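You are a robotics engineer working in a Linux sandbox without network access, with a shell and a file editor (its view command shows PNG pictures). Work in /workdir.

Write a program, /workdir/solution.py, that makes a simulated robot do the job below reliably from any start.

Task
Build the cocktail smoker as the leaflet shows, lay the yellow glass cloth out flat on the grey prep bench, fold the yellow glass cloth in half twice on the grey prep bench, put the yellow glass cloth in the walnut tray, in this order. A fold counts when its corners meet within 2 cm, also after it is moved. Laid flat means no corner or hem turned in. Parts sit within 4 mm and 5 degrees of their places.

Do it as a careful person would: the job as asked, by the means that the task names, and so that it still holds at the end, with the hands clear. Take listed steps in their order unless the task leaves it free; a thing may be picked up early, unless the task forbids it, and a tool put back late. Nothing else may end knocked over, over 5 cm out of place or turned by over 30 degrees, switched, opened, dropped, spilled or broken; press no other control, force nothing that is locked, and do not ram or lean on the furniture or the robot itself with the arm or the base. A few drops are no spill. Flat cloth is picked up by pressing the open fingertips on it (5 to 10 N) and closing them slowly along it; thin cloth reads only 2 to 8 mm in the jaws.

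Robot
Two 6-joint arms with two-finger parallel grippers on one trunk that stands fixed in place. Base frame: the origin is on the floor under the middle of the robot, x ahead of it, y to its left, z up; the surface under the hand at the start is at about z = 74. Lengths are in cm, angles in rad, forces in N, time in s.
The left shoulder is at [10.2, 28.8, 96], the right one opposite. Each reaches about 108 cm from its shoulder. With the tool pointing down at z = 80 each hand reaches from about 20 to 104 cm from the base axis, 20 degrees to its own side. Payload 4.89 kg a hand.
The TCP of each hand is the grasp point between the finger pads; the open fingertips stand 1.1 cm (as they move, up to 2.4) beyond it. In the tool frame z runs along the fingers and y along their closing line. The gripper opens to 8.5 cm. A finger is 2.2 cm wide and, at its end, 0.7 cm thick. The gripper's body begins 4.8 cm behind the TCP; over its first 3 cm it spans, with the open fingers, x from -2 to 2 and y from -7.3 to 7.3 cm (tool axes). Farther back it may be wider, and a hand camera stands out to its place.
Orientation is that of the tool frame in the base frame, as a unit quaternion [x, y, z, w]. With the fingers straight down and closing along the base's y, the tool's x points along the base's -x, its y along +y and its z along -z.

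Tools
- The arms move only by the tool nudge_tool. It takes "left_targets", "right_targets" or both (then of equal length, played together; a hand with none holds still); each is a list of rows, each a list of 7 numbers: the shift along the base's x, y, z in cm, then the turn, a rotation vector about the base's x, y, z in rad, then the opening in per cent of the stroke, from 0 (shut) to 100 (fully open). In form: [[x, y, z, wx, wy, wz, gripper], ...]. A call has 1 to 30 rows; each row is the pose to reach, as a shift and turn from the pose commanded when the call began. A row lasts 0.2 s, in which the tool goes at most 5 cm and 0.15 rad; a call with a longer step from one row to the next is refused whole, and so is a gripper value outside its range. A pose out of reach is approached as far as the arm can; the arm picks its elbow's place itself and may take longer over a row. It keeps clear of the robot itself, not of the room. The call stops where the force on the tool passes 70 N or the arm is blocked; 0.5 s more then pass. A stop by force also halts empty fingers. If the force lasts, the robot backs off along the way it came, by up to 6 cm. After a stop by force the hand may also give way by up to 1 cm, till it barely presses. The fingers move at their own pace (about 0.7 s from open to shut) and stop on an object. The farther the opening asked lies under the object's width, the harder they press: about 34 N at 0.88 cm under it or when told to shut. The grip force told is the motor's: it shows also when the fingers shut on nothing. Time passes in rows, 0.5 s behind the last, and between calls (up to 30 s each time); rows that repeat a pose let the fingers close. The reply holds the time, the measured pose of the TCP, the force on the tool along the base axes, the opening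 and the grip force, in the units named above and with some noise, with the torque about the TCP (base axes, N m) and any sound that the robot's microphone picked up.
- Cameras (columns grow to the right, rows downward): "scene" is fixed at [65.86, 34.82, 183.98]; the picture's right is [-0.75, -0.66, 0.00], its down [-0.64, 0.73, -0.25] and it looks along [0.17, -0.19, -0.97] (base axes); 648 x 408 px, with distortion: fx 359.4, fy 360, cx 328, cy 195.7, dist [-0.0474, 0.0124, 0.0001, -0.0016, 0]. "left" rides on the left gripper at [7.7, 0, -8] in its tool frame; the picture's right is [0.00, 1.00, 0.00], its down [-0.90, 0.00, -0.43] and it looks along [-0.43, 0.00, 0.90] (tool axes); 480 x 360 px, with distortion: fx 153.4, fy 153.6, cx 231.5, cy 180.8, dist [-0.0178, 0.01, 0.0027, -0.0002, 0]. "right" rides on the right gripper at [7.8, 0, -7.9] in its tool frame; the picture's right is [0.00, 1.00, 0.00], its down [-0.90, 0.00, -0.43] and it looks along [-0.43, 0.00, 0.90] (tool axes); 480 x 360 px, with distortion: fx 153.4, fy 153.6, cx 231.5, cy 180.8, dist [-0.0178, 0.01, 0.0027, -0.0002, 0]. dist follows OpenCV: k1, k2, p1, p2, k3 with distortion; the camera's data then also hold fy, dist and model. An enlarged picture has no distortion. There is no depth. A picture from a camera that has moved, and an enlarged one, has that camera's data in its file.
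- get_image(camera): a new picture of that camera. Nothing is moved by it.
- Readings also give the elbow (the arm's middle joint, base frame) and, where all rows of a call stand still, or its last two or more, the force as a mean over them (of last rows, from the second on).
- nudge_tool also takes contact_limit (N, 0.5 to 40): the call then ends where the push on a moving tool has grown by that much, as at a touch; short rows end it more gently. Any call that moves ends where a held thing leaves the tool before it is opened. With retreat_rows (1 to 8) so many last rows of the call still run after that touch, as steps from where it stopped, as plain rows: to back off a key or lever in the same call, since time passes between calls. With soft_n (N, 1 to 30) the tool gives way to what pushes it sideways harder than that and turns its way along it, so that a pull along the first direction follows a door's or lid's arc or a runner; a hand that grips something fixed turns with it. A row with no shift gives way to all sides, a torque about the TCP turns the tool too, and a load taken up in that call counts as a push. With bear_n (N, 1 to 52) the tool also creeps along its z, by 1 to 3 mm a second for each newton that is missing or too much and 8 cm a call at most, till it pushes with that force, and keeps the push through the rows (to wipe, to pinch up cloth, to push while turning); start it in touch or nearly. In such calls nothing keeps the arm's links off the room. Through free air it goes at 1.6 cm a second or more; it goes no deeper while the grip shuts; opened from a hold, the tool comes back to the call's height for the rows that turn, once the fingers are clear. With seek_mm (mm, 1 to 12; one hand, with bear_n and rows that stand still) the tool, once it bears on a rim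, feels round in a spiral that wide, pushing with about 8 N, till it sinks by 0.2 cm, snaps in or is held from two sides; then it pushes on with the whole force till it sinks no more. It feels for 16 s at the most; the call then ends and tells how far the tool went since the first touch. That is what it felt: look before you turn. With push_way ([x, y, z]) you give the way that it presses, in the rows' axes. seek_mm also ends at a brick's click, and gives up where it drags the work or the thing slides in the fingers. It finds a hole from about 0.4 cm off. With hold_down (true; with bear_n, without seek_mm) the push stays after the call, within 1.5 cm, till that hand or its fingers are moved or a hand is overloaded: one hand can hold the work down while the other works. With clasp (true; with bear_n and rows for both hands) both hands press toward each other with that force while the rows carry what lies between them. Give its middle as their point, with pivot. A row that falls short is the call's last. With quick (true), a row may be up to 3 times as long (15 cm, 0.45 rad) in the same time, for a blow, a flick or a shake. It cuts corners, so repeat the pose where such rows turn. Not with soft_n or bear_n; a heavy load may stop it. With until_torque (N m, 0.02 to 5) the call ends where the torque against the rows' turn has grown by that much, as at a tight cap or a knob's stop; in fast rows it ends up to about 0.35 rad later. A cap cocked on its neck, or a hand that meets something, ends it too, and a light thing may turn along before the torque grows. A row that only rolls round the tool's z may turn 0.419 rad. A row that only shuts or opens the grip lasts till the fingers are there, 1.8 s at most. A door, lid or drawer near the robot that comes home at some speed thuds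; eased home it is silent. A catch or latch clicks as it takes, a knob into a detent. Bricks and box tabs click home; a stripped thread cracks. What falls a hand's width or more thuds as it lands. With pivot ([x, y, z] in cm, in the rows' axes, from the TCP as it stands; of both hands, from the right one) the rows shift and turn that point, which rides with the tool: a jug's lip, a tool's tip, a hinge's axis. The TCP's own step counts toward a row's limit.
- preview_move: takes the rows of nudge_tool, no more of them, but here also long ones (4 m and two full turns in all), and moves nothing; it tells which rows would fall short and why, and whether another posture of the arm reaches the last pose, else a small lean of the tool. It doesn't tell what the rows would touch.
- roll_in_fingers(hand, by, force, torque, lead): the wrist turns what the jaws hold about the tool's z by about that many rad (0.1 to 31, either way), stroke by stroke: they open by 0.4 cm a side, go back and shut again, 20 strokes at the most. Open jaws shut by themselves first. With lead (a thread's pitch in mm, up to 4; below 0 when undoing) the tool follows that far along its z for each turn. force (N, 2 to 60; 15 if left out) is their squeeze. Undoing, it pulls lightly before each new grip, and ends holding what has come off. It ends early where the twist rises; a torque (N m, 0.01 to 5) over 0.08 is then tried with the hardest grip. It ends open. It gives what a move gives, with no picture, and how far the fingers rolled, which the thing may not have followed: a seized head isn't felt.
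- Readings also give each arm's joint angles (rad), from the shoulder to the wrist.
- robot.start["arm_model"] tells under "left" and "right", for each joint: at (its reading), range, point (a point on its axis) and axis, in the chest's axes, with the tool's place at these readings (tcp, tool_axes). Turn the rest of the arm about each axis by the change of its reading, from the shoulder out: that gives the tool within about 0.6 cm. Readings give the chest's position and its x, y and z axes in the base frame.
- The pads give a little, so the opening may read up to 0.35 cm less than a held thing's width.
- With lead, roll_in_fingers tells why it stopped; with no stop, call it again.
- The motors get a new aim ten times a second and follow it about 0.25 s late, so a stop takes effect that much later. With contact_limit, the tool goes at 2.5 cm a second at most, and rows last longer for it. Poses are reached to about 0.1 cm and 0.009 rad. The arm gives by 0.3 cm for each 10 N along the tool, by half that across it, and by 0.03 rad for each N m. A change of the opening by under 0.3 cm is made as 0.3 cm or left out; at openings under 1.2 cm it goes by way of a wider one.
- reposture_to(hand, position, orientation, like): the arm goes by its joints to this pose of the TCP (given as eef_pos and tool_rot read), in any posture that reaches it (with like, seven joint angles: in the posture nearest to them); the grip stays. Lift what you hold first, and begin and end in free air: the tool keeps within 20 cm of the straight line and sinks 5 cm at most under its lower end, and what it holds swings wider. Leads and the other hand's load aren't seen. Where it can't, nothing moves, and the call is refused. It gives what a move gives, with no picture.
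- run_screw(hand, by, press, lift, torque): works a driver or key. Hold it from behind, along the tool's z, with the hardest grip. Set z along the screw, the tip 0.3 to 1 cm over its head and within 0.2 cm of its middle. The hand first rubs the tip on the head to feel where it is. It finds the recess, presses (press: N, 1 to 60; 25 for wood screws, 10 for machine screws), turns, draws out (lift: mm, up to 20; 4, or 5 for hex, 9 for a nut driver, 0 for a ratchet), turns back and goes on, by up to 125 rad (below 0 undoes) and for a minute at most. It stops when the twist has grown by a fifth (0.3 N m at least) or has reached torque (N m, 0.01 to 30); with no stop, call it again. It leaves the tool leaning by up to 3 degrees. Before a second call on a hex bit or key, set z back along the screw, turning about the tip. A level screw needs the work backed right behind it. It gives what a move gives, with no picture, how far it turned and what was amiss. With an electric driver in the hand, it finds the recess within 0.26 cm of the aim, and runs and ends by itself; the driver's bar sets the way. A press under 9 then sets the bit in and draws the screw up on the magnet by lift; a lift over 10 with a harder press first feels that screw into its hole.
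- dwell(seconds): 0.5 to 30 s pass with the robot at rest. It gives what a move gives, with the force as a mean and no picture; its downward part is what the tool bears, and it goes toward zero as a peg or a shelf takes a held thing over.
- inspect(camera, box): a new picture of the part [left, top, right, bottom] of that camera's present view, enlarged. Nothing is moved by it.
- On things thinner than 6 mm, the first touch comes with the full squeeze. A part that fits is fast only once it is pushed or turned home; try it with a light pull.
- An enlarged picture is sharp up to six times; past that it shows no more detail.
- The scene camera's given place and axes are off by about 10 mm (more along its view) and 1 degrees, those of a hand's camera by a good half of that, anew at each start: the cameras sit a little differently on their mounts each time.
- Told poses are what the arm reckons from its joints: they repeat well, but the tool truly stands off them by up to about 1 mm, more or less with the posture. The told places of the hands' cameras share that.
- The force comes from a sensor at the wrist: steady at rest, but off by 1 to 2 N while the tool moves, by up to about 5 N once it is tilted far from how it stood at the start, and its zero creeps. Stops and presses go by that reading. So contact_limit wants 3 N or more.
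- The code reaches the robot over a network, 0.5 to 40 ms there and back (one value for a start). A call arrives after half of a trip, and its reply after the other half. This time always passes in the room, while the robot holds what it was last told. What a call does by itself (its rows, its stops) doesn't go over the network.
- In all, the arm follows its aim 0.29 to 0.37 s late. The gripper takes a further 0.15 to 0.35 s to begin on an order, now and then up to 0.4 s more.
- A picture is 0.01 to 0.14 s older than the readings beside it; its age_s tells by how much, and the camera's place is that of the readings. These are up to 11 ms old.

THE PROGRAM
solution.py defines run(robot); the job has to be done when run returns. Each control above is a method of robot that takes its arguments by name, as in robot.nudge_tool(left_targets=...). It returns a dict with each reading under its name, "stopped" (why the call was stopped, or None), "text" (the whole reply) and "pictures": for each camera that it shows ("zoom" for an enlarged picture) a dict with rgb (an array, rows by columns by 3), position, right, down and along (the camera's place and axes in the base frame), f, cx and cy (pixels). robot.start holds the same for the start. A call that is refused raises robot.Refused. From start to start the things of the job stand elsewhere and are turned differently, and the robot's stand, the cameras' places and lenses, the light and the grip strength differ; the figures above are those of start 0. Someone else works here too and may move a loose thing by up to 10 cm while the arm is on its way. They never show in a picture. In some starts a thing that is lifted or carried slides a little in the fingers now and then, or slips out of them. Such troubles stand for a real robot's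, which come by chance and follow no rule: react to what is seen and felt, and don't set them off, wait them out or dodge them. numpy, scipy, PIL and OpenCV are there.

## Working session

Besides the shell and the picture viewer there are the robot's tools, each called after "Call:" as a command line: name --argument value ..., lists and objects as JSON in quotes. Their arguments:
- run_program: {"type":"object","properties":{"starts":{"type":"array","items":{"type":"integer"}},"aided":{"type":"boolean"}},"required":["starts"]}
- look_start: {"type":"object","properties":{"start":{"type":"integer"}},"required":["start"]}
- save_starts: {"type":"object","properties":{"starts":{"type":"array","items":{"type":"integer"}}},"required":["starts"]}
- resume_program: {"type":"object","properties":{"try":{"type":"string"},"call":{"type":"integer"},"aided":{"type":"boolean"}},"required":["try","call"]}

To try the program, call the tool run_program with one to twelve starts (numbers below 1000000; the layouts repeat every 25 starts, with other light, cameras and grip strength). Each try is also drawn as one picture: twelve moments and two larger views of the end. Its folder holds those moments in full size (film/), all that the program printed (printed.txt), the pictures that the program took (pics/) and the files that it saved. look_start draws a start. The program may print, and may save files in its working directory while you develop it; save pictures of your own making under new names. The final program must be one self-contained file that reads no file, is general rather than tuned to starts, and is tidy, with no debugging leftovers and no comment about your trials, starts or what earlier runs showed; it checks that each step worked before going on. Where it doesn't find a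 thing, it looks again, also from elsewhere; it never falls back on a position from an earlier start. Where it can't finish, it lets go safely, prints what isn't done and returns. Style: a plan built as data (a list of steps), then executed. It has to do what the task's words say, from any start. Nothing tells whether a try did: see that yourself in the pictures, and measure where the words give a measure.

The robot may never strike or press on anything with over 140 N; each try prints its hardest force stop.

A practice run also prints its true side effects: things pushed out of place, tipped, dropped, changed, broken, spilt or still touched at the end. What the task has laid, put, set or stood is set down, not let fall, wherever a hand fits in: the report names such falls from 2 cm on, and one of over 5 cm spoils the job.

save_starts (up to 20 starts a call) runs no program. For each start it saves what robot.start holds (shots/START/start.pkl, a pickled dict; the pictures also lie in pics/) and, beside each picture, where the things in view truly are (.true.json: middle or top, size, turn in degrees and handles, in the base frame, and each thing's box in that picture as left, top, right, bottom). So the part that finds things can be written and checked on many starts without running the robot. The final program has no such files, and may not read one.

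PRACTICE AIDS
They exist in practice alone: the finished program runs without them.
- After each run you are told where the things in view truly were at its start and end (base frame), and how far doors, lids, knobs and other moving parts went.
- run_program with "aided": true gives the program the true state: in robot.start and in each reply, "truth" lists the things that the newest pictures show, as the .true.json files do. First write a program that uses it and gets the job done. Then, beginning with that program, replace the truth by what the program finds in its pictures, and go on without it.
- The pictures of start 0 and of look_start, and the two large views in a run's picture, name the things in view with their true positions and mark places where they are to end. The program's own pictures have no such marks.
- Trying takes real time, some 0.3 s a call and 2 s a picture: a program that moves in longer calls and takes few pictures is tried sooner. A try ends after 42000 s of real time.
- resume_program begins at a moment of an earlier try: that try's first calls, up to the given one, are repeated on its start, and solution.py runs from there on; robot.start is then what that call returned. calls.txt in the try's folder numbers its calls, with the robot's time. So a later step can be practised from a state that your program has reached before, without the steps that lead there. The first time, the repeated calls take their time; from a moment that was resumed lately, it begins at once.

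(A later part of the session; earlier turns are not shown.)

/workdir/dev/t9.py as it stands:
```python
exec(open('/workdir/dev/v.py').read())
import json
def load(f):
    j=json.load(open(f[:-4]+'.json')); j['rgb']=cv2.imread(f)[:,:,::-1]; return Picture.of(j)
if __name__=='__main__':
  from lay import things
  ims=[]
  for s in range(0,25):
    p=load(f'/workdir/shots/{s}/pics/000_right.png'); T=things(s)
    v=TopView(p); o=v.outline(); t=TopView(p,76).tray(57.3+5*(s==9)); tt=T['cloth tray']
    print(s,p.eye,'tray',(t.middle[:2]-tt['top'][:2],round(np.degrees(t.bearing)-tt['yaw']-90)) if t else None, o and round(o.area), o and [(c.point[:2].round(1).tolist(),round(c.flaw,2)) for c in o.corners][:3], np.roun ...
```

Call:
run_program --starts '[1001,1002,1003,1004,1005,1008,1010,1014,1016,1020]' --aided true

```text
start 1001: the program ran to its end; ended at 724 s after 309 calls; force stops 0; side effects: none; picture: runs/081_start1001/film.png
truly, at the start (base frame, cm): serving slate middle [66.4, 44.3, 75.1], turned 167.0 degrees; small rocks glass middle [85.7, 58.8, 77.8], turned 95.0 degrees; oak smoker top middle [90.9, 35.4, 77.0], turned -159.0 degrees; steel burner cup middle [80.4, 49.0, 76.2], turned -144.0 degrees; dark smoker lid middle [80.7, 42.1, 75.9], turned 68.0 degrees; yellow glass cloth middle [81.9, 8.7, 76.0], its own corners [[84.1, 0.0, 74.1], [72.7, 7.8, 74.4], [70.1, 4.4, 74.4], [95.0, 12.1, 74.1]], 34% lying open; grey prep bench top [96.8, 12.3, 74.0], turned -90.0 degrees; cloth tray top [76.2, -19.1, 74.6], turned -80.0 degrees; walnut tray middle [76.2, -19.1, 75.3], turned -80.0 degrees
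truly, at the end (base frame, cm): serving slate middle [66.4, 44.3, 75.1], turned 167.0 degrees; small rocks glass middle [66.4, 44.3, 79.2], turned 95.0 degrees; oak smoker top middle [66.4, 44.3, 84.2], turned -160.0 degrees; dark smoker lid middle [66.3, 44.3, 87.3], turned 53.0 degrees; yellow glass cloth middle [75.9, -20.0, 74.9], its own corners [[68.2, -27.7, 75.5], [68.4, -28.2, 74.9], [67.9, -28.0, 74.9], [67.8, -28.0, 74.7]], 27% lying open; grey prep bench top [96.8, 12.3, 74.0], turned -90.0 degrees; cloth tray top [76.2, -19.1, 74.6], turned -80.0 degrees; small white bowl middle [65.3, -52.2, 75.4], turned 180.0 degrees; walnut tray middle [76.2, -19.1, 75.3], turned -80.0 degrees; smoker board middle [86.8, 44.8, 74.4], turned -90.0 degrees; cedar block middle [78.3, -59.2, 78.9], turned -90.0 degrees
The job is done.

start 1002: the program ran to its end; ended at 821 s after 360 calls; force stops 0; side effects: none; picture: runs/081_start1002/film.png
truly, at the start (base frame, cm): serving slate middle [64.6, 37.2, 75.1], turned -105.0 degrees; small rocks glass middle [96.2, 48.8, 78.3], turned -103.0 degrees; oak smoker top middle [88.6, 38.9, 77.0], turned 175.0 degrees; steel burner cup middle [81.3, 53.7, 76.2], turned 76.0 degrees; dark smoker lid middle [80.4, 35.3, 75.9], turned -79.0 degrees; yellow glass cloth middle [81.9, 8.7, 76.0], its own corners [[84.1, 0.0, 74.1], [72.7, 7.8, 74.4], [70.1, 4.4, 74.4], [95.0, 12.1, 74.1]], 34% lying open; grey prep bench top [96.8, 12.3, 74.0], turned -90.0 degrees; cloth tray top [79.3, -30.8, 74.6], turned -90.0 degrees; walnut tray middle [79.3, -30.8, 75.3], turned -90.0 degrees
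truly, at the end (base frame, cm): serving slate middle [64.6, 37.2, 75.1], turned -105.0 degrees; small rocks glass middle [64.7, 37.3, 79.2], turned -104.0 degrees; oak smoker top middle [64.7, 37.3, 84.2], turned 174.0 degrees; dark smoker lid middle [64.8, 37.3, 87.3], turned -77.0 degrees; yellow glass cloth middle [79.0, -31.7, 75.0], its own corners [[70.3, -38.0, 75.5], [70.0, -38.2, 75.3], [69.4, -38.2, 75.2], [69.1, -37.7, 74.7]], 27% lying open; grey prep bench top [96.8, 12.3, 74.0], turned -90.0 degrees; cloth tray top [79.3, -30.8, 74.6], turned -90.0 degrees; small white bowl middle [65.3, -52.2, 75.4], turned 180.0 degrees; walnut tray middle [79.3, -30.8, 75.3], turned -90.0 degrees; smoker board middle [84.8, 44.1, 74.4], turned -95.0 degrees; cedar block middle [78.3, -59.2, 78.9], turned -90.0 degrees
The job is done.

start 1003: the program ran to its end; ended at 757 s after 344 calls; force stops 0; side effects: none; picture: runs/081_start1003/film.png
truly, at the start (base frame, cm): serving slate middle [65.5, 27.2, 75.1], turned -97.0 degrees; small rocks glass middle [96.6, 39.5, 78.4], turned 5.0 degrees; oak smoker top middle [95.0, 26.7, 77.0], turned -162.0 degrees; steel burner cup middle [81.0, 44.5, 75.4], turned -129.0 degrees; dark smoker lid middle [82.3, 33.9, 75.9], turned -13.0 degrees; yellow glass cloth middle [81.9, -1.3, 76.0], its own corners [[84.1, -10.0, 74.1], [72.7, -2.2, 74.4], [70.1, -5.6, 74.4], [95.0, 2.1, 74.1]], 34% lying open; grey prep bench top [96.8, 2.3, 74.0], turned -90.0 degrees; cloth tray top [77.9, -37.2, 74.6], turned -88.0 degrees; walnut tray middle [77.9, -37.2, 75.3], turned -88.0 degrees
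truly, at the end (base frame, cm): serving slate middle [65.5, 27.2, 75.1], turned -97.0 degrees; small rocks glass middle [65.5, 27.2, 79.2], turned 7.0 degrees; oak smoker top middle [65.5, 27.2, 84.2], turned -162.0 degrees; dark smoker lid middle [65.6, 27.2, 87.3], turned -12.0 degrees; yellow glass cloth middle [77.1, -38.5, 74.9], its own corners [[68.7, -44.7, 75.5], [68.4, -45.1, 75.1], [67.6, -45.1, 75.2], [67.4, -45.0, 74.7]], 26% lying open; grey prep bench top [96.8, 2.3, 74.0], turned -90.0 degrees; cloth tray top [77.9, -37.2, 74.6], turned -88.0 degrees; walnut tray middle [77.9, -37.2, 75.3], turned -88.0 degrees; smoker board middle [87.0, 32.9, 74.4], turned -83.0 degrees; small white bowl middle [65.3, -62.2, 75.4], turned 180.0 degrees
The job is done.

start 1004: the program ran to its end; ended at 711 s after 309 calls; force stops 0; side effects: none; picture: runs/081_start1004/film.png
truly, at the start (base frame, cm): serving slate middle [65.4, 30.4, 75.1], turned 33.0 degrees; small rocks glass middle [93.4, 38.5, 78.7], turned 74.0 degrees; oak smoker top middle [96.1, 25.8, 76.7], turned 45.0 degrees; steel burner cup middle [82.5, 40.6, 76.2], turned 174.0 degrees; dark smoker lid middle [77.6, 27.8, 75.6], turned -9.0 degrees; yellow glass cloth middle [81.9, -1.3, 76.0], its own corners [[84.1, -10.0, 74.1], [72.7, -2.2, 74.4], [70.1, -5.6, 74.4], [95.0, 2.1, 74.1]], 34% lying open; grey prep bench top [96.8, 2.3, 74.0], turned -90.0 degrees; cloth tray top [77.4, -28.6, 74.6], turned -82.0 degrees; walnut tray middle [77.4, -28.6, 75.3], turned -82.0 degrees; smoker board middle [87.1, 35.7, 74.4], turned -96.0 degrees
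truly, at the end (base frame, cm): serving slate middle [65.4, 30.4, 75.1], turned 33.0 degrees; small rocks glass middle [65.3, 30.4, 79.2], turned 74.0 degrees; oak smoker top middle [65.4, 30.4, 84.2], turned 59.0 degrees; dark smoker lid middle [65.4, 30.5, 87.3], turned -8.0 degrees; yellow glass cloth middle [75.8, -27.4, 74.9], its own corners [[68.2, -35.3, 75.6], [68.6, -35.8, 75.1], [67.7, -35.8, 75.2], [67.9, -35.8, 74.7]], 27% lying open; grey prep bench top [96.8, 2.3, 74.0], turned -90.0 degrees; cloth tray top [77.4, -28.6, 74.6], turned -82.0 degrees; walnut tray middle [77.4, -28.6, 75.3], turned -82.0 degrees; smoker board middle [87.1, 35.7, 74.4], turned -96.0 degrees; small white bowl middle [65.3, -62.2, 75.4], turned 180.0 degrees
The job is done.

start 1005: the program ran to its end; ended at 719 s after 309 calls; force stops 0; side effects: none; picture: runs/081_start1005/film.png
truly, at the start (base frame, cm): serving slate middle [66.8, 45.9, 75.1], turned -16.0 degrees; small rocks glass middle [88.9, 48.5, 78.7], turned -53.0 degrees; oak smoker top middle [95.8, 37.4, 76.7], turned -62.0 degrees; steel burner cup middle [79.6, 45.6, 76.2], turned -107.0 degrees; dark smoker lid middle [85.6, 35.7, 75.9], turned 155.0 degrees; yellow glass cloth middle [81.9, 8.7, 76.0], its own corners [[84.1, 0.0, 74.1], [72.7, 7.8, 74.4], [70.1, 4.4, 74.4], [95.0, 12.1, 74.1]], 34% lying open; grey prep bench top [96.8, 12.3, 74.0], turned -90.0 degrees; cloth tray top [74.5, -30.6, 74.6], turned -93.0 degrees; walnut tray middle [74.5, -30.6, 75.3], turned -93.0 degrees; smoker board middle [86.0, 43.8, 74.4], turned -93.0 degrees
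truly, at the end (base frame, cm): serving slate middle [66.8, 45.9, 75.1], turned -16.0 degrees; small rocks glass middle [66.8, 46.0, 79.2], turned -53.0 degrees; oak smoker top middle [66.8, 46.0, 84.2], turned -61.0 degrees; yellow glass cloth middle [73.6, -30.2, 75.0], its own corners [[64.4, -35.9, 75.4], [65.4, -36.2, 75.0], [63.6, -35.7, 75.6], [63.0, -35.9, 74.7]], 27% lying open; grey prep bench top [96.8, 12.3, 74.0], turned -90.0 degrees; cloth tray top [74.5, -30.6, 74.6], turned -93.0 degrees; small white bowl middle [65.3, -52.2, 75.4], turned 180.0 degrees; walnut tray middle [74.5, -30.6, 75.3], turned -93.0 degrees; smoker board middle [86.0, 43.8, 74.4], turned -93.0 degrees; cedar block middle [78.3, -59.2, 78.9], turned -90.0 degrees
The job is done.

start 1008: the program ran to its end; ended at 426 s after 216 calls; force stops 0; side effects: none; picture: runs/081_start1008/film.png
truly, at the start (base frame, cm): serving slate middle [66.8, 35.5, 75.1], turned 20.0 degrees; small rocks glass middle [95.2, 54.0, 77.8], turned 26.0 degrees; oak smoker top middle [95.3, 35.2, 77.0], turned -61.0 degrees; steel burner cup middle [82.1, 46.2, 76.2], turned 39.0 degrees; dark smoker lid middle [82.3, 31.8, 75.9], turned 37.0 degrees; yellow glass cloth middle [81.9, 3.7, 76.0], its own corners [[84.1, -5.0, 74.1], [72.7, 2.8, 74.4], [70.1, -0.6, 74.4], [95.0, 7.1, 74.1]], 34% lying open; grey prep bench top [96.8, 7.3, 74.0], turned -90.0 degrees; cloth tray top [78.0, -30.0, 74.6], turned -97.0 degrees; smoker board middle [88.7, 38.5, 74.4], turned -86.0 degrees; walnut tray middle [78.0, -30.0, 75.3], turned -97.0 degrees
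truly, at the end (base frame, cm): serving slate middle [66.8, 35.5, 75.1], turned 20.0 degrees; small rocks glass middle [95.7, 62.1, 76.9], turned -12.0 degrees; oak smoker top middle [95.3, 35.2, 77.0], turned -61.0 degrees; steel burner cup middle [82.1, 46.2, 76.2], turned 39.0 degrees; dark smoker lid middle [82.3, 31.8, 75.9], turned 37.0 degrees; yellow glass cloth middle [81.9, 3.7, 76.0], its own corners [[84.1, -5.0, 74.1], [72.7, 2.8, 74.4], [70.1, -0.6, 74.4], [95.0, 7.1, 74.1]], 34% lying open; grey prep bench top [96.8, 7.3, 74.0], turned -90.0 degrees; cloth tray top [78.0, -30.0, 74.6], turned -97.0 degrees; walnut tray middle [78.0, -30.0, 75.3], turned -97.0 degrees; small white bowl middle [65.3, -57.2, 75.4], turned 180.0 degrees; smoker board middle [88.7, 38.5, 74.4], turned -86.0 degrees; cedar block middle [78.3, -64.2, 78.9], turned -90.0 degrees
Couldn't stand the glass in the slate's ring: the glass doesn't sit on the slate's ring.
Not done: stand the glass in the slate's ring; set the oak top on the glass; put the burner cup in the oak top; put the lid on the burner cup; find room for the cloth; lay the cloth out flat; fold the cloth in half; fold the cloth in half again; put the cloth in the tray

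start 1010: the program ran to its end; ended at 716 s after 309 calls; force stops 0; side effects: none; picture: runs/081_start1010/film.png
truly, at the start (base frame, cm): serving slate middle [67.2, 53.3, 75.1], turned 4.0 degrees; small rocks glass middle [86.1, 63.8, 77.8], turned 22.0 degrees; oak smoker top middle [92.3, 42.7, 77.0], turned -8.0 degrees; steel burner cup middle [82.3, 48.8, 76.2], turned 99.0 degrees; dark smoker lid middle [82.5, 40.6, 75.9], turned -144.0 degrees; yellow glass cloth middle [81.9, 13.7, 76.0], its own corners [[84.1, 5.0, 74.1], [72.7, 12.8, 74.4], [70.1, 9.4, 74.4], [95.0, 17.1, 74.1]], 34% lying open; grey prep bench top [96.8, 17.3, 74.0], turned -90.0 degrees; cloth tray top [77.9, -20.2, 74.6], turned -97.0 degrees; walnut tray middle [77.9, -20.2, 75.3], turned -97.0 degrees
truly, at the end (base frame, cm): serving slate middle [67.2, 53.3, 75.1], turned 4.0 degrees; small rocks glass middle [67.2, 53.4, 79.2], turned 23.0 degrees; yellow glass cloth middle [78.1, -21.2, 75.0], its own corners [[68.6, -26.3, 75.4], [68.9, -26.8, 75.2], [68.0, -26.6, 75.2], [67.6, -26.6, 74.7]], 27% lying open; grey prep bench top [96.8, 17.3, 74.0], turned -90.0 degrees; cloth tray top [77.9, -20.2, 74.6], turned -97.0 degrees; small white bowl middle [65.3, -47.2, 75.4], turned 180.0 degrees; cedar block middle [78.3, -54.2, 78.9], turned -90.0 degrees; walnut tray middle [77.9, -20.2, 75.3], turned -97.0 degrees; smoker board middle [87.2, 47.0, 74.4], turned -97.0 degrees
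The job is done.

start 1014: the program ran to its end; ended at 729 s after 309 calls; force stops 0; side effects: none; picture: runs/081_start1014/film.png
truly, at the start (base frame, cm): serving slate middle [67.8, 35.7, 75.1], turned 117.0 degrees; small rocks glass middle [96.2, 59.2, 77.8], turned 29.0 degrees; oak smoker top middle [90.4, 36.1, 77.0], turned -123.0 degrees; steel burner cup middle [83.9, 51.4, 76.2], turned -114.0 degrees; dark smoker lid middle [81.8, 39.0, 75.9], turned 176.0 degrees; yellow glass cloth middle [81.9, 8.7, 76.0], its own corners [[84.1, 0.0, 74.1], [72.7, 7.8, 74.4], [70.1, 4.4, 74.4], [95.0, 12.1, 74.1]], 34% lying open; grey prep bench top [96.8, 12.3, 74.0], turned -90.0 degrees; cloth tray top [75.6, -26.2, 74.6], turned -83.0 degrees; walnut tray middle [75.6, -26.2, 75.3], turned -83.0 degrees
truly, at the end (base frame, cm): serving slate middle [67.8, 35.7, 75.1], turned 117.0 degrees; small rocks glass middle [67.8, 35.6, 79.2], turned 29.0 degrees; oak smoker top middle [67.8, 35.6, 84.2], turned -124.0 degrees; dark smoker lid middle [67.8, 35.5, 87.3], turned -170.0 degrees; yellow glass cloth middle [74.2, -26.2, 74.9], its own corners [[66.4, -33.5, 75.4], [66.0, -33.9, 75.3], [66.0, -33.9, 75.1], [65.9, -34.0, 74.7]], 26% lying open; grey prep bench top [96.8, 12.3, 74.0], turned -90.0 degrees; cloth tray top [75.6, -26.2, 74.6], turned -83.0 degrees; small white bowl middle [65.3, -52.2, 75.4], turned 180.0 degrees; walnut tray middle [75.6, -26.2, 75.3], turned -83.0 degrees; smoker board middle [87.1, 43.1, 74.4], turned -94.0 degrees; cedar block middle [78.3, -59.2, 78.9], turned -90.0 degrees
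The job is done.

start 1016: the program ran to its end; ended at 724 s after 309 calls; force stops 0; side effects: none; picture: runs/081_start1016/film.png
truly, at the start (base frame, cm): serving slate middle [68.1, 55.5, 75.1], turned 99.0 degrees; small rocks glass middle [93.3, 62.0, 78.6], turned -43.0 degrees; oak smoker top middle [94.5, 48.8, 77.0], turned -171.0 degrees; steel burner cup middle [81.9, 61.6, 76.2], turned -119.0 degrees; dark smoker lid middle [83.4, 53.4, 75.9], turned -143.0 degrees; yellow glass cloth middle [82.0, 18.7, 76.0], its own corners [[84.1, 10.0, 74.1], [72.7, 17.8, 74.4], [70.1, 14.4, 74.4], [95.0, 22.1, 74.1]], 34% lying open; grey prep bench top [96.8, 22.3, 74.0], turned -90.0 degrees; cloth tray top [75.9, -18.0, 74.6], turned -90.0 degrees; walnut tray middle [75.9, -18.0, 75.3], turned -90.0 degrees
truly, at the end (base frame, cm): serving slate middle [68.1, 55.5, 75.1], turned 99.0 degrees; small rocks glass middle [68.2, 55.5, 79.2], turned -44.0 degrees; oak smoker top middle [68.2, 55.5, 84.2], turned -171.0 degrees; dark smoker lid middle [68.2, 55.6, 87.3], turned -143.0 degrees; yellow glass cloth middle [74.9, -18.0, 74.9], its own corners [[66.1, -24.7, 75.2], [66.0, -25.1, 75.1], [66.5, -25.3, 75.0], [66.5, -25.5, 74.7]], 27% lying open; grey prep bench top [96.8, 22.3, 74.0], turned -90.0 degrees; cloth tray top [75.9, -18.0, 74.6], turned -90.0 degrees; small white bowl middle [65.3, -42.2, 75.4], turned 180.0 degrees; cedar block middle [78.3, -49.2, 78.9], turned -90.0 degrees; walnut tray middle [75.9, -18.0, 75.3], turned -90.0 degrees; smoker board middle [87.2, 53.4, 74.4], turned -93.0 degrees
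The job is done.

start 1020: the program ran to its end; ended at 787 s after 342 calls; force stops 0; side effects: none; picture: runs/081_start1020/film.png
truly, at the start (base frame, cm): serving slate middle [65.7, 37.0, 75.1], turned -8.0 degrees; small rocks glass middle [95.0, 39.7, 78.7], turned 35.0 degrees; oak smoker top middle [94.9, 26.3, 76.7], turned -35.0 degrees; steel burner cup middle [81.8, 42.4, 76.2], turned 0.0 degrees; dark smoker lid middle [79.2, 28.4, 75.7], turned -125.0 degrees; yellow glass cloth middle [81.9, -1.3, 76.0], its own corners [[84.1, -10.0, 74.1], [72.7, -2.2, 74.4], [70.1, -5.6, 74.4], [95.0, 2.1, 74.1]], 34% lying open; grey prep bench top [96.8, 2.3, 74.0], turned -90.0 degrees; cloth tray top [78.0, -39.0, 74.6], turned -90.0 degrees; smoker board middle [88.0, 36.4, 74.4], turned -83.0 degrees
truly, at the end (base frame, cm): serving slate middle [65.7, 37.0, 75.1], turned -8.0 degrees; small rocks glass middle [65.6, 37.0, 79.2], turned 33.0 degrees; oak smoker top middle [65.7, 37.0, 84.2], turned 65.0 degrees; dark smoker lid middle [65.7, 37.1, 87.3], turned -127.0 degrees; yellow glass cloth middle [77.4, -39.0, 74.9], its own corners [[68.6, -45.8, 75.7], [68.8, -46.1, 75.3], [68.4, -46.3, 75.2], [68.3, -46.1, 74.7]], 26% lying open; grey prep bench top [96.8, 2.3, 74.0], turned -90.0 degrees; cloth tray top [78.0, -39.0, 74.6], turned -90.0 degrees; walnut tray middle [78.0, -39.0, 75.3], turned -90.0 degrees; small white bowl middle [65.3, -62.2, 75.4], turned 180.0 degrees; smoker board middle [88.1, 36.4, 74.4], turned -83.0 degrees
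The job is done.
```

```bash
cd /workdir; grep -E "SMOKER|TURNED|FLAT|FOLD|STOWED|RAISE|STOP|SHORT|GAP" runs/081_start*/log.txt | sed 's/runs.081_start//; s/.log.txt//' | cut -c1-230; echo; cut -c1-250 runs/081_start1008/log.txt
```

```text
1001:[ 235 #76] SMOKER [0.  0.  4.1]/0 [0.  0.  9.1]/0 [ 0.  0. 11.]/0 [-0.1  0.  12.2]/0
1001:[ 413 #132] TURNED 1080 m0.88 [-0.9 -0.3  0.  -1.3  0.  -1.8] z[0.  1.1 0.7 0.1]
1001:[ 496 #160] TURNED 1075 m0.75 [-0.1 -0.3 -0.5 -0.1 -0.1 -0.5] z[0.  0.  0.  0.1]
1001:[ 496 #160] FLAT 1075 m0.75 [-0.1 -0.3 -0.5 -0.1 -0.1 -0.5] z[0.  0.  0.  0.1]
1001:[ 564 #183] FOLD [-0.7  1.4  1.2] [ 0.1 -0.1  1. ]  [27.86 19.69]
1001:[ 638 #207] FOLD [ 0.  -0.2] [0.4 0.2] [0.3 0.2] z[0 1 2 3] 1.0 [20.04 13.94]
1001:[ 719 #230] STOWED [0.1 0. ] [ 0.6 -0.2] [0.4 0.3] z[0 1 2 3] 0.9
1002:[ 169 #50]    STOP stopped in row 5 (left hand): the held thing left the tool; the commanded pose is now the measured one
1002:[ 304 #90] SMOKER [0.1 0.1 4.1]/0 [0.1 0.1 9.1]/0 [ 0.2  0.1 11. ]/0 [ 0.2  0.1 12.2]/0
1002:[ 378 #112]    SHORT ['left hand out of reach, approached as far as the arm can: row 7 (row 7: joint 3 at its end (1 is at the shoulder); short by 0.1 cm and 0.0 rad)'] ['run', 'g', 'lay_flat', 'g', 'spread', 'press', 'play',
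1002:[ 516 #162] TURNED 1088 m0.49 [ 0.1 -0.3 -0.2  0.3  0.4 -0.4] z[0.1 0.1 0.4 0.6]
1002:[ 597 #190] TURNED 1087 m0.49 [ 0.1 -0.2  0.3  0.   0.3 -0.2] z[0.  0.  0.  0.1]
1002:[ 597 #190] FLAT 1087 m0.49 [ 0.1 -0.2  0.3  0.   0.3 -0.2] z[0.  0.  0.  0.1]
1002:[ 664 #213] FOLD [0.7 0.7 0.3] [0.2 0.8 0.4]  [27.94 19.69]
1002:[ 736 #237] FOLD [ 0.7 -0.1] [0.9 0.3] [1.  0.7] z[0 1 2 3] 1.4 [20.27 13.95]
1002:[ 817 #260] STOWED [ 0.3 -0.5] [ 0.9 -0.5] [ 1.2 -0.3] z[0 1 2 3] 1.5
1003:[ 249 #91] SMOKER [0.  0.  4.1]/0 [0.  0.  9.1]/0 [ 0.  0. 11.]/0 [ 0.1  0.  12.2]/0
1003:[ 458 #163] TURNED 1073 m0.49 [ 0.  -0.5 -0.1  0.2  0.3 -0.6] z[0.  0.  0.5 1.1]
1003:[ 538 #191] TURNED 1074 m0.71 [ 0.  -0.2  0.3 -0.2  0.4 -0.5] z[0. 0. 0. 0.]
1003:[ 538 #191] FLAT 1074 m0.71 [ 0.  -0.2  0.3 -0.2  0.4 -0.5] z[0. 0. 0. 0.]
1003:[ 603 #214] FOLD [0.2 0.9 0.2] [0.  0.3 1.2]  [27.6  19.44]
1003:[ 673 #238] FOLD [ 0.3 -0.2] [0.5 0.5] [0.4 0.8] z[0 1 2 3] 1.1 [19.93 14.06]
1003:[ 753 #261] STOWED [ 0.2 -0.1] [ 1.  -0.1] [1.3 0.3] z[0 2 1 3] 1.6
1004:[ 230 #76] SMOKER [-0.1  0.   4.1]/0 [0.  0.  9.1]/0 [ 0.   0.1 11. ]/0 [ 0.   0.1 12.2]/0
1004:[ 306 #98]    SHORT ['left hand out of reach, approached as far as the arm can: row 6 (row 6: joint 3 at its end (1 is at the shoulder); short by 0.1 cm and 0.0 rad)'] ['run', 'g', 'lay_flat', 'g', 'spread', 'press', 'play', 
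1004:[ 405 #132] TURNED 1083 m0.51 [ 0.2 -0.9  0.   0.1  0.  -0.5] z[0.1 0.  1.  1.2]
1004:[ 486 #160] TURNED 1086 m0.68 [ 0.2 -0.1  0.3 -0.   0.5 -0.2] z[0. 0. 0. 0.]
1004:[ 486 #160] FLAT 1086 m0.68 [ 0.2 -0.1  0.3 -0.   0.5 -0.2] z[0. 0. 0. 0.]
1004:[ 553 #183] FOLD [0.1 0.1 0.1] [0.4 0.1 1.2]  [27.88 19.79]
1004:[ 626 #207] FOLD [ 0.1 -0.5] [0.5 0.1] [ 0.4 -0.1] z[0 1 2 3] 0.9 [20.18 14.08]
1004:[ 707 #230] STOWED [-0.2  0. ] [0.7 0. ] [0.3 0.5] z[0 2 1 3] 1.1
1005:[ 231 #76] SMOKER [0.  0.1 4.1]/0 [0.  0.1 9.1]/0 [ 0.1  0.1 11. ]/0 [ 0.1  0.1 12.2]/0
1005:[ 312 #98]    SHORT ['left hand out of reach, approached as far as the arm can: row 7 (row 7: joint 3 at its end (1 is at the shoulder); short by 0.3 cm and 0.0 rad)'] ['run', 'g', 'lay_flat', 'g', 'spread', 'press', 'play', 
1005:[ 412 #132] TURNED 1085 m0.97 [ 0.  -2.1 -0.8  0.2 -0.6 -1.5] z[0.  0.  1.6 1.8]
1005:[ 494 #160] TURNED 1087 m0.64 [ 0.1 -0.1  0.4  0.   0.4 -0.1] z[0. 0. 0. 0.]
1005:[ 494 #160] FLAT 1087 m0.64 [ 0.1 -0.1  0.4  0.   0.4 -0.1] z[0. 0. 0. 0.]
1005:[ 562 #183] FOLD [-1.1  0.   0.2] [ 0.  -0.6  1.3]  [28.01 19.54]
1005:[ 634 #207] FOLD [-0.4 -0.1] [0.6 1.8] [0.5 0.7] z[0 2 1 3] 2.2 [20.3  13.98]
1005:[ 715 #230] STOWED [0.6 0.2] [ 2.4 -0.3] [1.4 0. ] z[0 2 3 1] 2.4
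1008:[  83 #16]    STOP stopped in row 6 (left hand): the held thing left the tool; the commanded pose is now the measured one
1008:[ 421 #59] RAISE add Trouble("the glass doesn't sit on the slate's ring")
1010:[ 230 #76] SMOKER [0.  0.1 4.1]/0 [0.  0.1 9.1]/0 [ 0.1  0.1 11. ]/0 [ 0.1  0.1 12.2]/0
1010:[ 312 #98]    SHORT ['left hand out of reach, approached as far as the arm can: row 6 (row 6: joint 3 at its end (1 is at the shoulder); short by 0.0 cm and 0.0 rad)'] ['run', 'g', 'lay_flat', 'g', 'spread', 'press', 'play', 
1010:[ 410 #132] TURNED 1081 m0.58 [ 0.1 -0.7  0.   0.1  0.4 -0.8] z[0.  0.  0.6 1.3]
1010:[ 492 #160] TURNED 1084 m0.69 [ 0.1 -0.1  0.4 -0.1  0.4 -0.2] z[0. 0. 0. 0.]
1010:[ 492 #160] FLAT 1084 m0.69 [ 0.1 -0.1  0.4 -0.1  0.4 -0.2] z[0. 0. 0. 0.]
1010:[ 559 #183] FOLD [-0.3  0.4  0.2] [-0.4 -0.1  1.1]  [27.76 19.5 ]
1010:[ 632 #207] FOLD [0.  0.2] [0.3 0.9] [0.2 0.5] z[0 1 2 3] 1.0 [20.41 13.8 ]
1010:[ 711 #230] STOWED [0.4 0. ] [ 1.3 -0.2] [1.  0.3] z[0 1 2 3] 1.4
1014:[ 235 #76] SMOKER [ 0.  -0.1  4.1]/0 [ 0.  -0.1  9.1]/0 [ 0.  -0.2 11. ]/0 [ 0.  -0.2 12.2]/0
1014:[ 317 #98]    SHORT ['left hand out of reach, approached as far as the arm can: row 6 (row 6: joint 3 at its end (1 is at the shoulder); short by 0.1 cm and 0.0 rad)'] ['run', 'g', 'lay_flat', 'g', 'spread', 'press', 'play', 
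1014:[ 418 #132] TURNED 1096 m0.34 [0.2 0.  0.1 0.3 0.2 0.2] z[0.1 0.  0.6 0. ]
1014:[ 502 #160] TURNED 1094 m0.43 [0.1 0.1 0.3 0.  0.2 0.2] z[0. 0. 0. 0.]
1014:[ 502 #160] FLAT 1094 m0.43 [0.1 0.1 0.3 0.  0.2 0.2] z[0. 0. 0. 0.]
1014:[ 570 #183] FOLD [0.8 0.3 0.1] [0.5 0.3 0.5]  [27.98 19.74]
1014:[ 643 #207] FOLD [ 0.2 -0.4] [ 0.4 -0.5] [0.4 0. ] z[0 1 2 3] 0.9 [19.99 14.11]
1014:[ 724 #230] STOWED [0.1 0.1] [0.1 0.1] [0.5 0.5] z[0 1 2 3] 1.0
1016:[ 234 #76] SMOKER [0.1 0.  4.1]/0 [0.1 0.  9.1]/0 [ 0.1  0.1 11. ]/0 [ 0.1  0.1 12.2]/0
1016:[ 313 #98]    SHORT ['left hand out of reach, approached as far as the arm can: row 7 (row 7: joint 3 at its end (1 is at the shoulder); short by 0.2 cm and 0.0 rad)'] ['run', 'g', 'lay_flat', 'g', 'spread', 'press', 'play', 
1016:[ 414 #132] TURNED 1084 m0.49 [ 0.  -0.3  0.   0.  -0.  -0.2] z[0.  0.  0.7 0. ]
1016:[ 497 #160] TURNED 1084 m0.49 [ 0.1 -0.1  0.3 -0.2  0.2 -0.1] z[0. 0. 0. 0.]
1016:[ 497 #160] FLAT 1084 m0.49 [ 0.1 -0.1  0.3 -0.2  0.2 -0.1] z[0. 0. 0. 0.]
1016:[ 565 #183] FOLD [0.4 0.3 0.1] [0.3 0.  0.8]  [27.79 19.75]
1016:[ 639 #207] FOLD [-0.1 -0.5] [-0.2 -1. ] [-0.4 -0.9] z[0 1 2 3] 1.1 [20.27 14.08]
1016:[ 720 #230] STOWED [0.  0.2] [-0.5  0.4] [-0.4  0.8] z[0 1 2 3] 1.0
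1020:[ 127 #33]    STOP stopped in row 14 (left hand): the held thing left the tool; the commanded pose is now the measured one
1020:[ 298 #89] SMOKER [-0.1  0.   4.1]/0 [0.  0.  9.1]/0 [ 0.   0.1 11. ]/0 [ 0.   0.1 12.2]/0
1020:[ 376 #111]    SHORT ['left hand out of reach, approached as far as the arm can: row 7 (row 7: joint 3 at its end (1 is at the shoulder); short by 0.1 cm and 0.0 rad)'] ['run', 'g', 'lay_flat', 'g', 'spread', 'press', 'play',
1020:[ 477 #145] TURNED 1079 m0.41 [ 0.1 -0.3 -0.2  0.3  0.3 -0.4] z[0.1 0.  0.5 0.8]
1020:[ 559 #173] TURNED 1084 m0.65 [ 0.1 -0.1  0.3  0.1  0.5 -0.3] z[0. 0. 0. 0.]
1020:[ 559 #173] FLAT 1084 m0.65 [ 0.1 -0.1  0.3  0.1  0.5 -0.3] z[0. 0. 0. 0.]
1020:[ 625 #196] FOLD [0.3 0.5 0.1] [0.1 0.6 1. ]  [27.82 19.67]
1020:[ 700 #220] FOLD [ 0.5 -0.2] [0.5 0. ] [ 0.5 -0.1] z[0 1 2 3] 1.1 [20.08 14.06]
1020:[ 782 #243] STOWED [ 0.1 -0.2] [0.5 0. ] [0.3 0.3] z[0 1 2 3] 1.1

[  82 #15] PICK glass True
[  83 #16]    STOP stopped in row 6 (left hand): the held thing left the tool; the commanded pose is now the measured one
[ 133 #23] PICK glass False
[ 176 #28] PICK glass False
[ 218 #33] PICK glass False
[ 259 #38] PICK glass False
[ 302 #43] PICK glass False
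[ 340 #48] PICK glass False
[ 380 #53] PICK glass False
[ 419 #58] PICK glass False
[ 421 #59] RAISE add Trouble("the glass doesn't sit on the slate's ring")
[ 421 #59] PUTDOWN {'left': 8.53, 'right': 8.53}
```

```bash
cd /workdir; ls runs/081_start1008/pics | tail -22 | tr '\n' ' '; cat dev/tv.py; cat dev/mont.py; cat src/c_parts.py | sed -n 1,261p
```

```text
219_zoom.json 219_zoom.png 220_left.json 220_left.png 222_zoom.json 222_zoom.png 223_zoom.json 223_zoom.png 224_zoom.json 224_zoom.png 225_zoom.json 225_zoom.png 226_zoom.json 226_zoom.png 227_zoom.json 227_zoom.png 228_left.json 228_left.png 231_zoom.json 231_zoom.png 233_zoom.json 233_zoom.png import os
exec(open('/workdir/dev/t9.py').read().split("if __name__")[0])
def top(f,half=float(os.environ.get("HALF",26)),scale=float(os.environ.get("SC",1)),mount=None):
    p=load(f); v=TopView(p); o=v.outline
    c=o.box.middle if o else vec(80,0,74); k=7*scale; n=int(2*half*k)
    g=np.dstack([*np.meshgrid(c[0]+half-np.arange(n)/k,c[1]+half-np.arange(n)/k,indexing='ij'),np.full((n,n),74.2)])
    im=np.ascontiguousarray(sample(p.rgb,p.pixels(g))[:,:,::-1])
    uv=lambda P:(int((c[1]+half-P[1])*k),int((c[0]+half-P[0])*k))
    if o:
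        for P in o.rim[::2]: cv2.circle(im,uv(P),0,(0,0,255),-1)
        for q in v.corners[:5]:
            cv2.line(im,uv(q.point),uv(q.point+3*heading(q.inward)),(255,0,0),1); cv2.putText(im,f'{q.flaw:.2f}',uv(q.point),0,0.45,(255,255,255),1)
    return im
def looks(run):
    out=[]
    for f in sorted(glob.glob(f'/workdir/runs/{run}/pics/*_zoom.json')):
        j=json.load(open(f))
        if 200<j['f']<240 and j['position'][2]>105: out.append(f[:-5]+'.png')
    return out
if __name__=='__main__':
    fs=[]
    for a in sys.argv[2:]:
        r,*idx=a.split(':'); L=looks(r); fs+=[L[int(i)] for i in idx[0].split(',')] if idx else L
    mont([top(f) for f in fs],int(sys.argv[1]),'/workdir/view/a.png',labels=[f.split('/')[-3][4:]+' '+f.split('/')[-1][:3] for f in fs])
import sys, cv2, numpy as np
def mont(ims, cols, out, scale=1.0, labels=None):
    ims=[cv2.imread(i) if isinstance(i,str) else i for i in ims]
    ims=[cv2.resize(i,None,fx=scale,fy=scale,interpolation=cv2.INTER_AREA if scale<1 else cv2.INTER_CUBIC) for i in ims]
    h=max(i.shape[0] for i in ims); w=max(i.shape[1] for i in ims)
    rows=(len(ims)+cols-1)//cols
    M=np.zeros((rows*h,cols*w,3),np.uint8)
    for k,i in enumerate(ims):
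        if i.ndim==2: i=cv2.cvtColor(i,cv2.COLOR_GRAY2BGR)
        r,c=divmod(k,cols); M[r*h:r*h+i.shape[0],c*w:c*w+i.shape[1]]=i
        if labels: cv2.putText(M,str(labels[k]),(c*w+4,r*h+16),0,0.55,(0,255,0),2)
    cv2.imwrite(out,M)
if __name__=='__main__':
    out=sys.argv[1]; cols=int(sys.argv[2]); sc=float(sys.argv[3]); fs=sys.argv[4:]
    mont(fs,cols,out,sc,[f.split('/')[-1][:-4] for f in fs])

# ---------------------------------------------------------------- the smoker's parts, and finding them

@dataclass(frozen=True)
class Part:
    """A turned part. Its profile lists corners (radius, height, rounding), up the outside first.
    From above it shows as a ring or disc (inner radius, outer radius, height) of pixels that have its looks,
    and it counts as found where close pictures show the share proof of its outline.
    Fallen on its side, it rests with its axis at the angle lying from the vertical."""
    name: str
    profile: tuple
    spot: tuple
    looks: Callable
    proof: float
    lying: float = np.pi / 2

    @property
    def height(self):
        return max(corner[1] for corner in self.profile)

    @property
    def radius(self):
        return max(corner[0] for corner in self.profile)

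    @cached_property
    def solid(self):
        """Its section, a little thinned, by height and radius in cells of 0.1 mm."""
        mask = np.zeros((1000, 1000), np.uint8)
        cv2.fillPoly(mask, [np.round(100 * np.array(self.profile)[:, :2]).astype(np.int32) + [0, 100]], 1)
        return ndimage.distance_transform_edt(mask) > 2 + 42 * max(corner[2] for corner in self.profile)


@dataclass
class Pose:
    """Where a part is. Support is the share of its outline that the pictures show there, in the direction in
    which they show least; evidence counts the outline's points that are shown against those that are not."""
    foot: np.ndarray
    axis: np.ndarray
    support: float = 0.0
    evidence: float = -np.inf

    def at(self, height):
        return self.foot + height * self.axis

    @property
    def tilt(self):
        return angle_between(self.axis, UP)


def golden(light, red, yellow):
    return yellow > 0.25


def dark_line(light, red, yellow):
    return (ndimage.grey_closing(light, 9) - light > 0.25) & (yellow < 0.2)


def oaken(light, red, yellow):
    return (red > 0.2) & (yellow > 0.15) & (yellow < 0.6)


def glinting(light, red, yellow):
    contrast = ndimage.maximum_filter(light, 9) - ndimage.minimum_filter(light, 9)
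    return (contrast / 0.4).clip(0, 1) * (yellow < 0.06) * (red < 0.06)


def dark_brown(light, red, yellow):
    return (light < -0.3) & (red > 0.06) & (yellow < 0.18)


RING = Part("slate's ring", ((3.28, 0, 0), (3.28, 0.79, 0), (3.1, 0.8, 0), (2.9, 0.56, 0), (2.9, 0, 0)),
            (2.8, 3.4, 2.1), golden, 0.75)
GLASS = Part("glass", ((2.8, 0.08, 0), (2.85, 7.42, 0), (2.61, 7.48, 0), (2.56, 1.0, 0), (0, 1.0, 0), (0, 0, 0)),
             (2.4, 3.0, 8.0), dark_line, 0.45)
TOP = Part("oak top", ((2.45, 0, 0), (2.45, 0.8, 0), (3.6, 0.8, 0), (3.6, 1.8, 0.2), (2.1, 1.82, 0),
                       (2.1, 4.2, 0.15), (1.42, 4.2, 0), (1.28, 4.02, 0), (1.28, 0, 0)),
           (0, 3.6, 2.7), oaken, 0.55, 2.13)
CUP = Part("burner cup", ((1.05, 0, 0), (1.2, 0.17, 0), (1.2, 1.6, 0), (1.6, 1.58, 0), (1.6, 2.7, 0), (1.33, 2.7, 0),
                          (1.33, 1.9, 0), (1.03, 1.7, 0), (1.03, 0.2, 0), (0, 0.2, 0), (0, 0, 0)),
           (0, 1.6, 2.8), glinting, 0.52, 1.33)
LID = Part("lid", ((2.24, 0, 0), (2.25, 1.96, 0.3), (0, 2.0, 0), (0, 1.3, 0), (1.66, 1.3, 0), (1.66, 0.2, 0),
                   (1.82, 0, 0)),
           (0, 2.3, 1.9), dark_brown, 0.52)


COARSE, FINE = (0.4, 0.2, 0.12), (0.12, 0.06, 0.03)


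def outline(part, pose, eye):
    """Points and directions of the part's edges and silhouettes that can be seen from eye, also through glass."""
    toward = eye - pose.foot
    side = unit(np.cross(pose.axis, toward + 1e-6))
    frame = np.column_stack([np.cross(side, pose.axis), side, pose.axis])
    eye = toward @ frame
    points, directions = [], []
    for (radius, z, rounding), (next_radius, next_z, _) in zip(part.profile, part.profile[1:] + part.profile[:1]):
        angles = np.linspace(0, 2 * np.pi, int(20 * radius), endpoint=False)
        radial = np.column_stack([np.cos(angles), np.sin(angles), 0 * angles])
        along = np.cross(UP, radial)
        core = (radius - rounding) * radial + (z - rounding) * UP
        graze = unit(np.cross(along, eye - core))
        slope = (graze * (radial + UP)).sum(1, keepdims=True)
        points.append(core + rounding * np.where(np.abs(slope) >= 1, graze * np.sign(slope), unit(radial + UP)))
        directions.append(along)
        if abs(next_radius - radius) < 0.1 and radius < eye[0]:
            heights = np.arange(z + 0.15, next_z - 0.1, 0.3)[:, None]
            radii = radius + (next_radius - radius) * (heights - z) / (next_z - z)
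            for angle in np.arccos(radius / eye[0]) * vec(1, -1):
                points.append(radii * heading(angle) + heights * UP)
                directions.append(np.tile(UP, (len(heights), 1)))
    points, directions = np.concatenate(points), np.concatenate(directions)
    rays = points[:, None] + unit(eye - points)[:, None] * np.arange(0.1, 8, 0.15)[:, None]
    cells = (100 * np.stack([rays[..., 2] + 1, norm(rays[..., :2])])).astype(int).clip(0, 999)
    seen = ~part.solid[cells[0], cells[1]].any(1) | (part is GLASS)
    return pose.foot + points[seen] @ frame.T, directions[seen] @ frame.T


def edge_offsets(picture, points, directions, blur):
    """For each point, the direction in which it moves across its edge in the picture,
    how far the picture's edge lies off that way, and how clearly it shows."""
    rays = points - picture.eye
    across = unit(np.cross(directions, rays))
    pixels = picture.pixels(points)
    tangent = unit(picture.pixels(points + 0.01 * directions) - pixels)
    normal = tangent[:, ::-1] * [1, -1]
    pixels_per_cm = ((picture.pixels(points + 0.01 * across) - pixels) * normal).sum(1) / 0.01
    width = max(1.2, blur * np.median(np.abs(pixels_per_cm)))
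    steps = np.arange(-int(2.5 * width), int(2.5 * width) + 1)
    edges = sample(picture.edges, pixels[:, None] + steps[:, None] * normal[:, None])
    twice = np.column_stack([normal[:, 0] ** 2 - normal[:, 1] ** 2, 2 * normal[:, 0] * normal[:, 1]])
    agreement = (unit(edges) * twice[:, None]).sum(2).clip(0) ** 4
    weights = norm(edges) * agreement * np.exp(-0.5 * (steps / width) ** 2)
    total = weights.sum(1)
    return across, weights @ steps / (total + 1e-6) / pixels_per_cm, np.minimum(total / 0.6, 1)


def fit(part, pictures, pose, blurs=FINE, tilting=True, floor=0.0):
    """Draws a pose onto the edges in the pictures, from coarse to fine; what lies below floor is hidden."""
    for blur in np.repeat(blurs, 4):
        middle = pose.at(part.height / 2)
        rows, offsets, weights = [], [], []
        for picture in pictures:
            points, directions = outline(part, pose, picture.eye)
            bare = points[:, 2] > floor
            seen = picture.shows(points) & bare
            if seen.sum() < 0.4 * bare.sum() + 10:
                return Pose(pose.foot, pose.axis)
            across, offset, weight = edge_offsets(picture, points[seen], directions[seen], blur)
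            rows.append(np.hstack([across, np.cross(points[seen] - middle, across) * tilting]))
            offsets.append(offset)
            weights.append(weight)
        rows, offsets, weights = (np.concatenate(x) for x in (rows, offsets, weights))
        step = np.linalg.solve(rows.T * weights @ rows + 0.3 * np.eye(6), rows.T * weights @ offsets)
        axis = turn(step[3:]) @ pose.axis
        pose = Pose(middle + step[:3] - axis * part.height / 2, axis)
    across, even = rows[:, :3], 0.03 * len(rows) * np.eye(3)
    support = linalg.eigvalsh(across.T * weights @ across + weights.mean() * even, across.T @ across + even)[0]
    return replace(pose, support=support, evidence=len(rows) * (2 * support - 1))


CELL = 0.15


def left_bench(height):
    """A grid of points at a height over the part of the bench where the left arm works."""
    x, y = np.meshgrid(np.arange(52, 112, CELL), np.arange(-10, 90, CELL), indexing="ij")
    return np.dstack([x, y, np.full_like(x, BENCH + height)])


def spots(grid, likeness, inner, outer, count):
    """The places within reach where a likeness over a grid forms the best ring or disc, each with how good."""
    r = norm(np.dstack(np.mgrid[-45:46, -45:46])) * CELL
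    on, off = (r >= inner) & (r < outer), (r < inner - 0.6) | (r > outer + 0.6) & (r < outer + 1.8)
    response = cv2.filter2D(likeness.astype(np.float32), -1, on / on.sum() - off / off.sum())
    response *= norm((grid - ARM_BASE[LEFT])[..., :2]) < 103
    peaks = (response == ndimage.maximum_filter(response, 25)) & (response > 0.06)
    best = np.argsort(-response[peaks])[:count]
    return zip(grid[peaks][best], response[peaks][best])


def like_places(part, picture):
    """Places that look like the part, each with how much, and the height along the part's axis that shows there."""
    inner, outer, height = part.spot
    grid = left_bench(height)
    likeness = sample(part.looks(*np.moveaxis(picture.tints, 2, 0)).astype(np.float32), picture.pixels(grid))
    return [(*spot, min(height - 0.5, part.height)) for spot in spots(grid, likeness, inner, outer, 3)]


def changed_places(part, picture, earlier):
    """The same for places where something of the part's size has come or gone since an earlier picture."""
    grid = left_bench(part.radius)
    change = norm(sample(picture.tints, picture.pixels(grid)) - sample(earlier.tints, earlier.pixels(grid)))
    changed = ndimage.binary_closing((change > 0.12) & picture.shows(grid) & earlier.shows(grid), iterations=3)
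    return [(*spot, part.height / 2) for spot in spots(grid, changed, 0, max(part.radius, part.height / 2), 6)]


def bare_place(picture):
    """A place with plain bench all round it, handy for the left arm."""
    grid = left_bench(0)
    light, red, yellow = np.moveaxis(sample(picture.tints, picture.pixels(grid)), 2, 0)
    room = CELL * ndimage.distance_transform_edt((np.hypot(red, yellow) < 0.1) & (light > -0.5) & picture.shows(grid))
    merit = np.minimum(room, 11) - 0.1 * norm((grid - vec(74, 50, BENCH)) * [2, 1, 0])
    return grid.reshape(-1, 3)[merit.argmax()]


def attitudes(part):
    """The axes from which a fit starts: standing on either end, also aslant on an edge, and lying."""
    standing = [UP] + [leaning(0.3, toward) for toward in np.arange(4) * np.pi / 2]
    lying = [leaning(part.lying, toward) for toward in np.arange(12) * np.pi / 6]
    return [UP] if part is RING else standing + [-axis for axis in standing] + lying


def lowest_point(part, pose):
    return min(pose.at(z)[2] - radius * np.sin(pose.tilt) for radius, z, _ in part.profile)


def resting(part, axis, picture, point, height):
    """The part on the bench with that axis, so that the picture shows its axis at that height on point."""
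    z = BENCH + 0.45 - lowest_point(part, Pose(-height * axis, axis))
    return Pose(picture.on_level(picture.pixels(point), z) - height * axis, axis)


def best_fit(part, pictures, guesses, floor=0.0):
    """The best pose that the guesses lead to."""
    tilting, blurs = part is not RING, np.array(COARSE) * min(1, part.radius / 2.5)
    rough = sorted((fit(part, pictures, guess, blurs, tilting, floor) for guess in guesses), key=lambda p: -p.evidence)
    return max((fit(part, pictures, pose, FINE, tilting, floor) for pose in rough[:4] + guesses[:1]),
               key=lambda pose: pose.evidence)


def search(part, pictures, earlier=()):
    """Likely poses of a part anywhere on the bench, best first; earlier holds older pictures from the same places."""
    places = [(picture, *place) for picture in pictures for place in like_places(part, picture)]
    places += [(picture, *place) for picture, old in zip(pictures, earlier) for place in changed_places(part, picture, old)]
    found = []
    for picture, point, likeness, height in places:
        if part is RING:
            pose = best_fit(part, [picture], [Pose(point - part.height * UP, UP)])
        else:
            guesses = [resting(part, axis, picture, point, height) for axis in attitudes(part)]
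            pose = best_fit(part, [p for p in pictures if p is picture or p.shows(point)], guesses)
        if pose.support > 0.5 * part.proof:
            found.append((pose.support * likeness ** 0.5, pose))
    poses = [pose for _, pose in sorted(found, key=lambda entry: -entry[0])]
    return [pose for i, pose in enumerate(poses) if all(norm(pose.foot - other.foot) > 3 for other in poses[:i])]


def mount_error(pictures, rings):
    """The error of a hand camera's mount that reconciles where its pictures show one and the same ring.
    Also gives the ring's pose and the largest disagreement left, in cm."""
    rows, values = [], []
    for picture, ring in zip(pictures, rings):
        seen = (ring.at(RING.height) - picture.eye) @ picture.axes
        trust = np.eye(3) - 0.85 * np.outer(unit(seen), unit(seen))
        rows.append(trust @ np.column_stack([np.eye(3), np.cross(np.eye(3), seen).T, -picture.axes.T, seen]))
        values.append(-trust @ (seen + picture.eye @ picture.axes))
    rows, values = np.vstack(rows), np.concatenate(values)
    keep_small = np.diag([0.025] * 3 + [2.0] * 3 + [0] * 3 + [5.0])
    solution = np.linalg.solve(rows.T @ rows + keep_small ** 2, rows.T @ values)
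    return solution[:6], Pose(solution[6:9] - RING.height * UP, UP), np.abs(rows @ solution - values).max()
```

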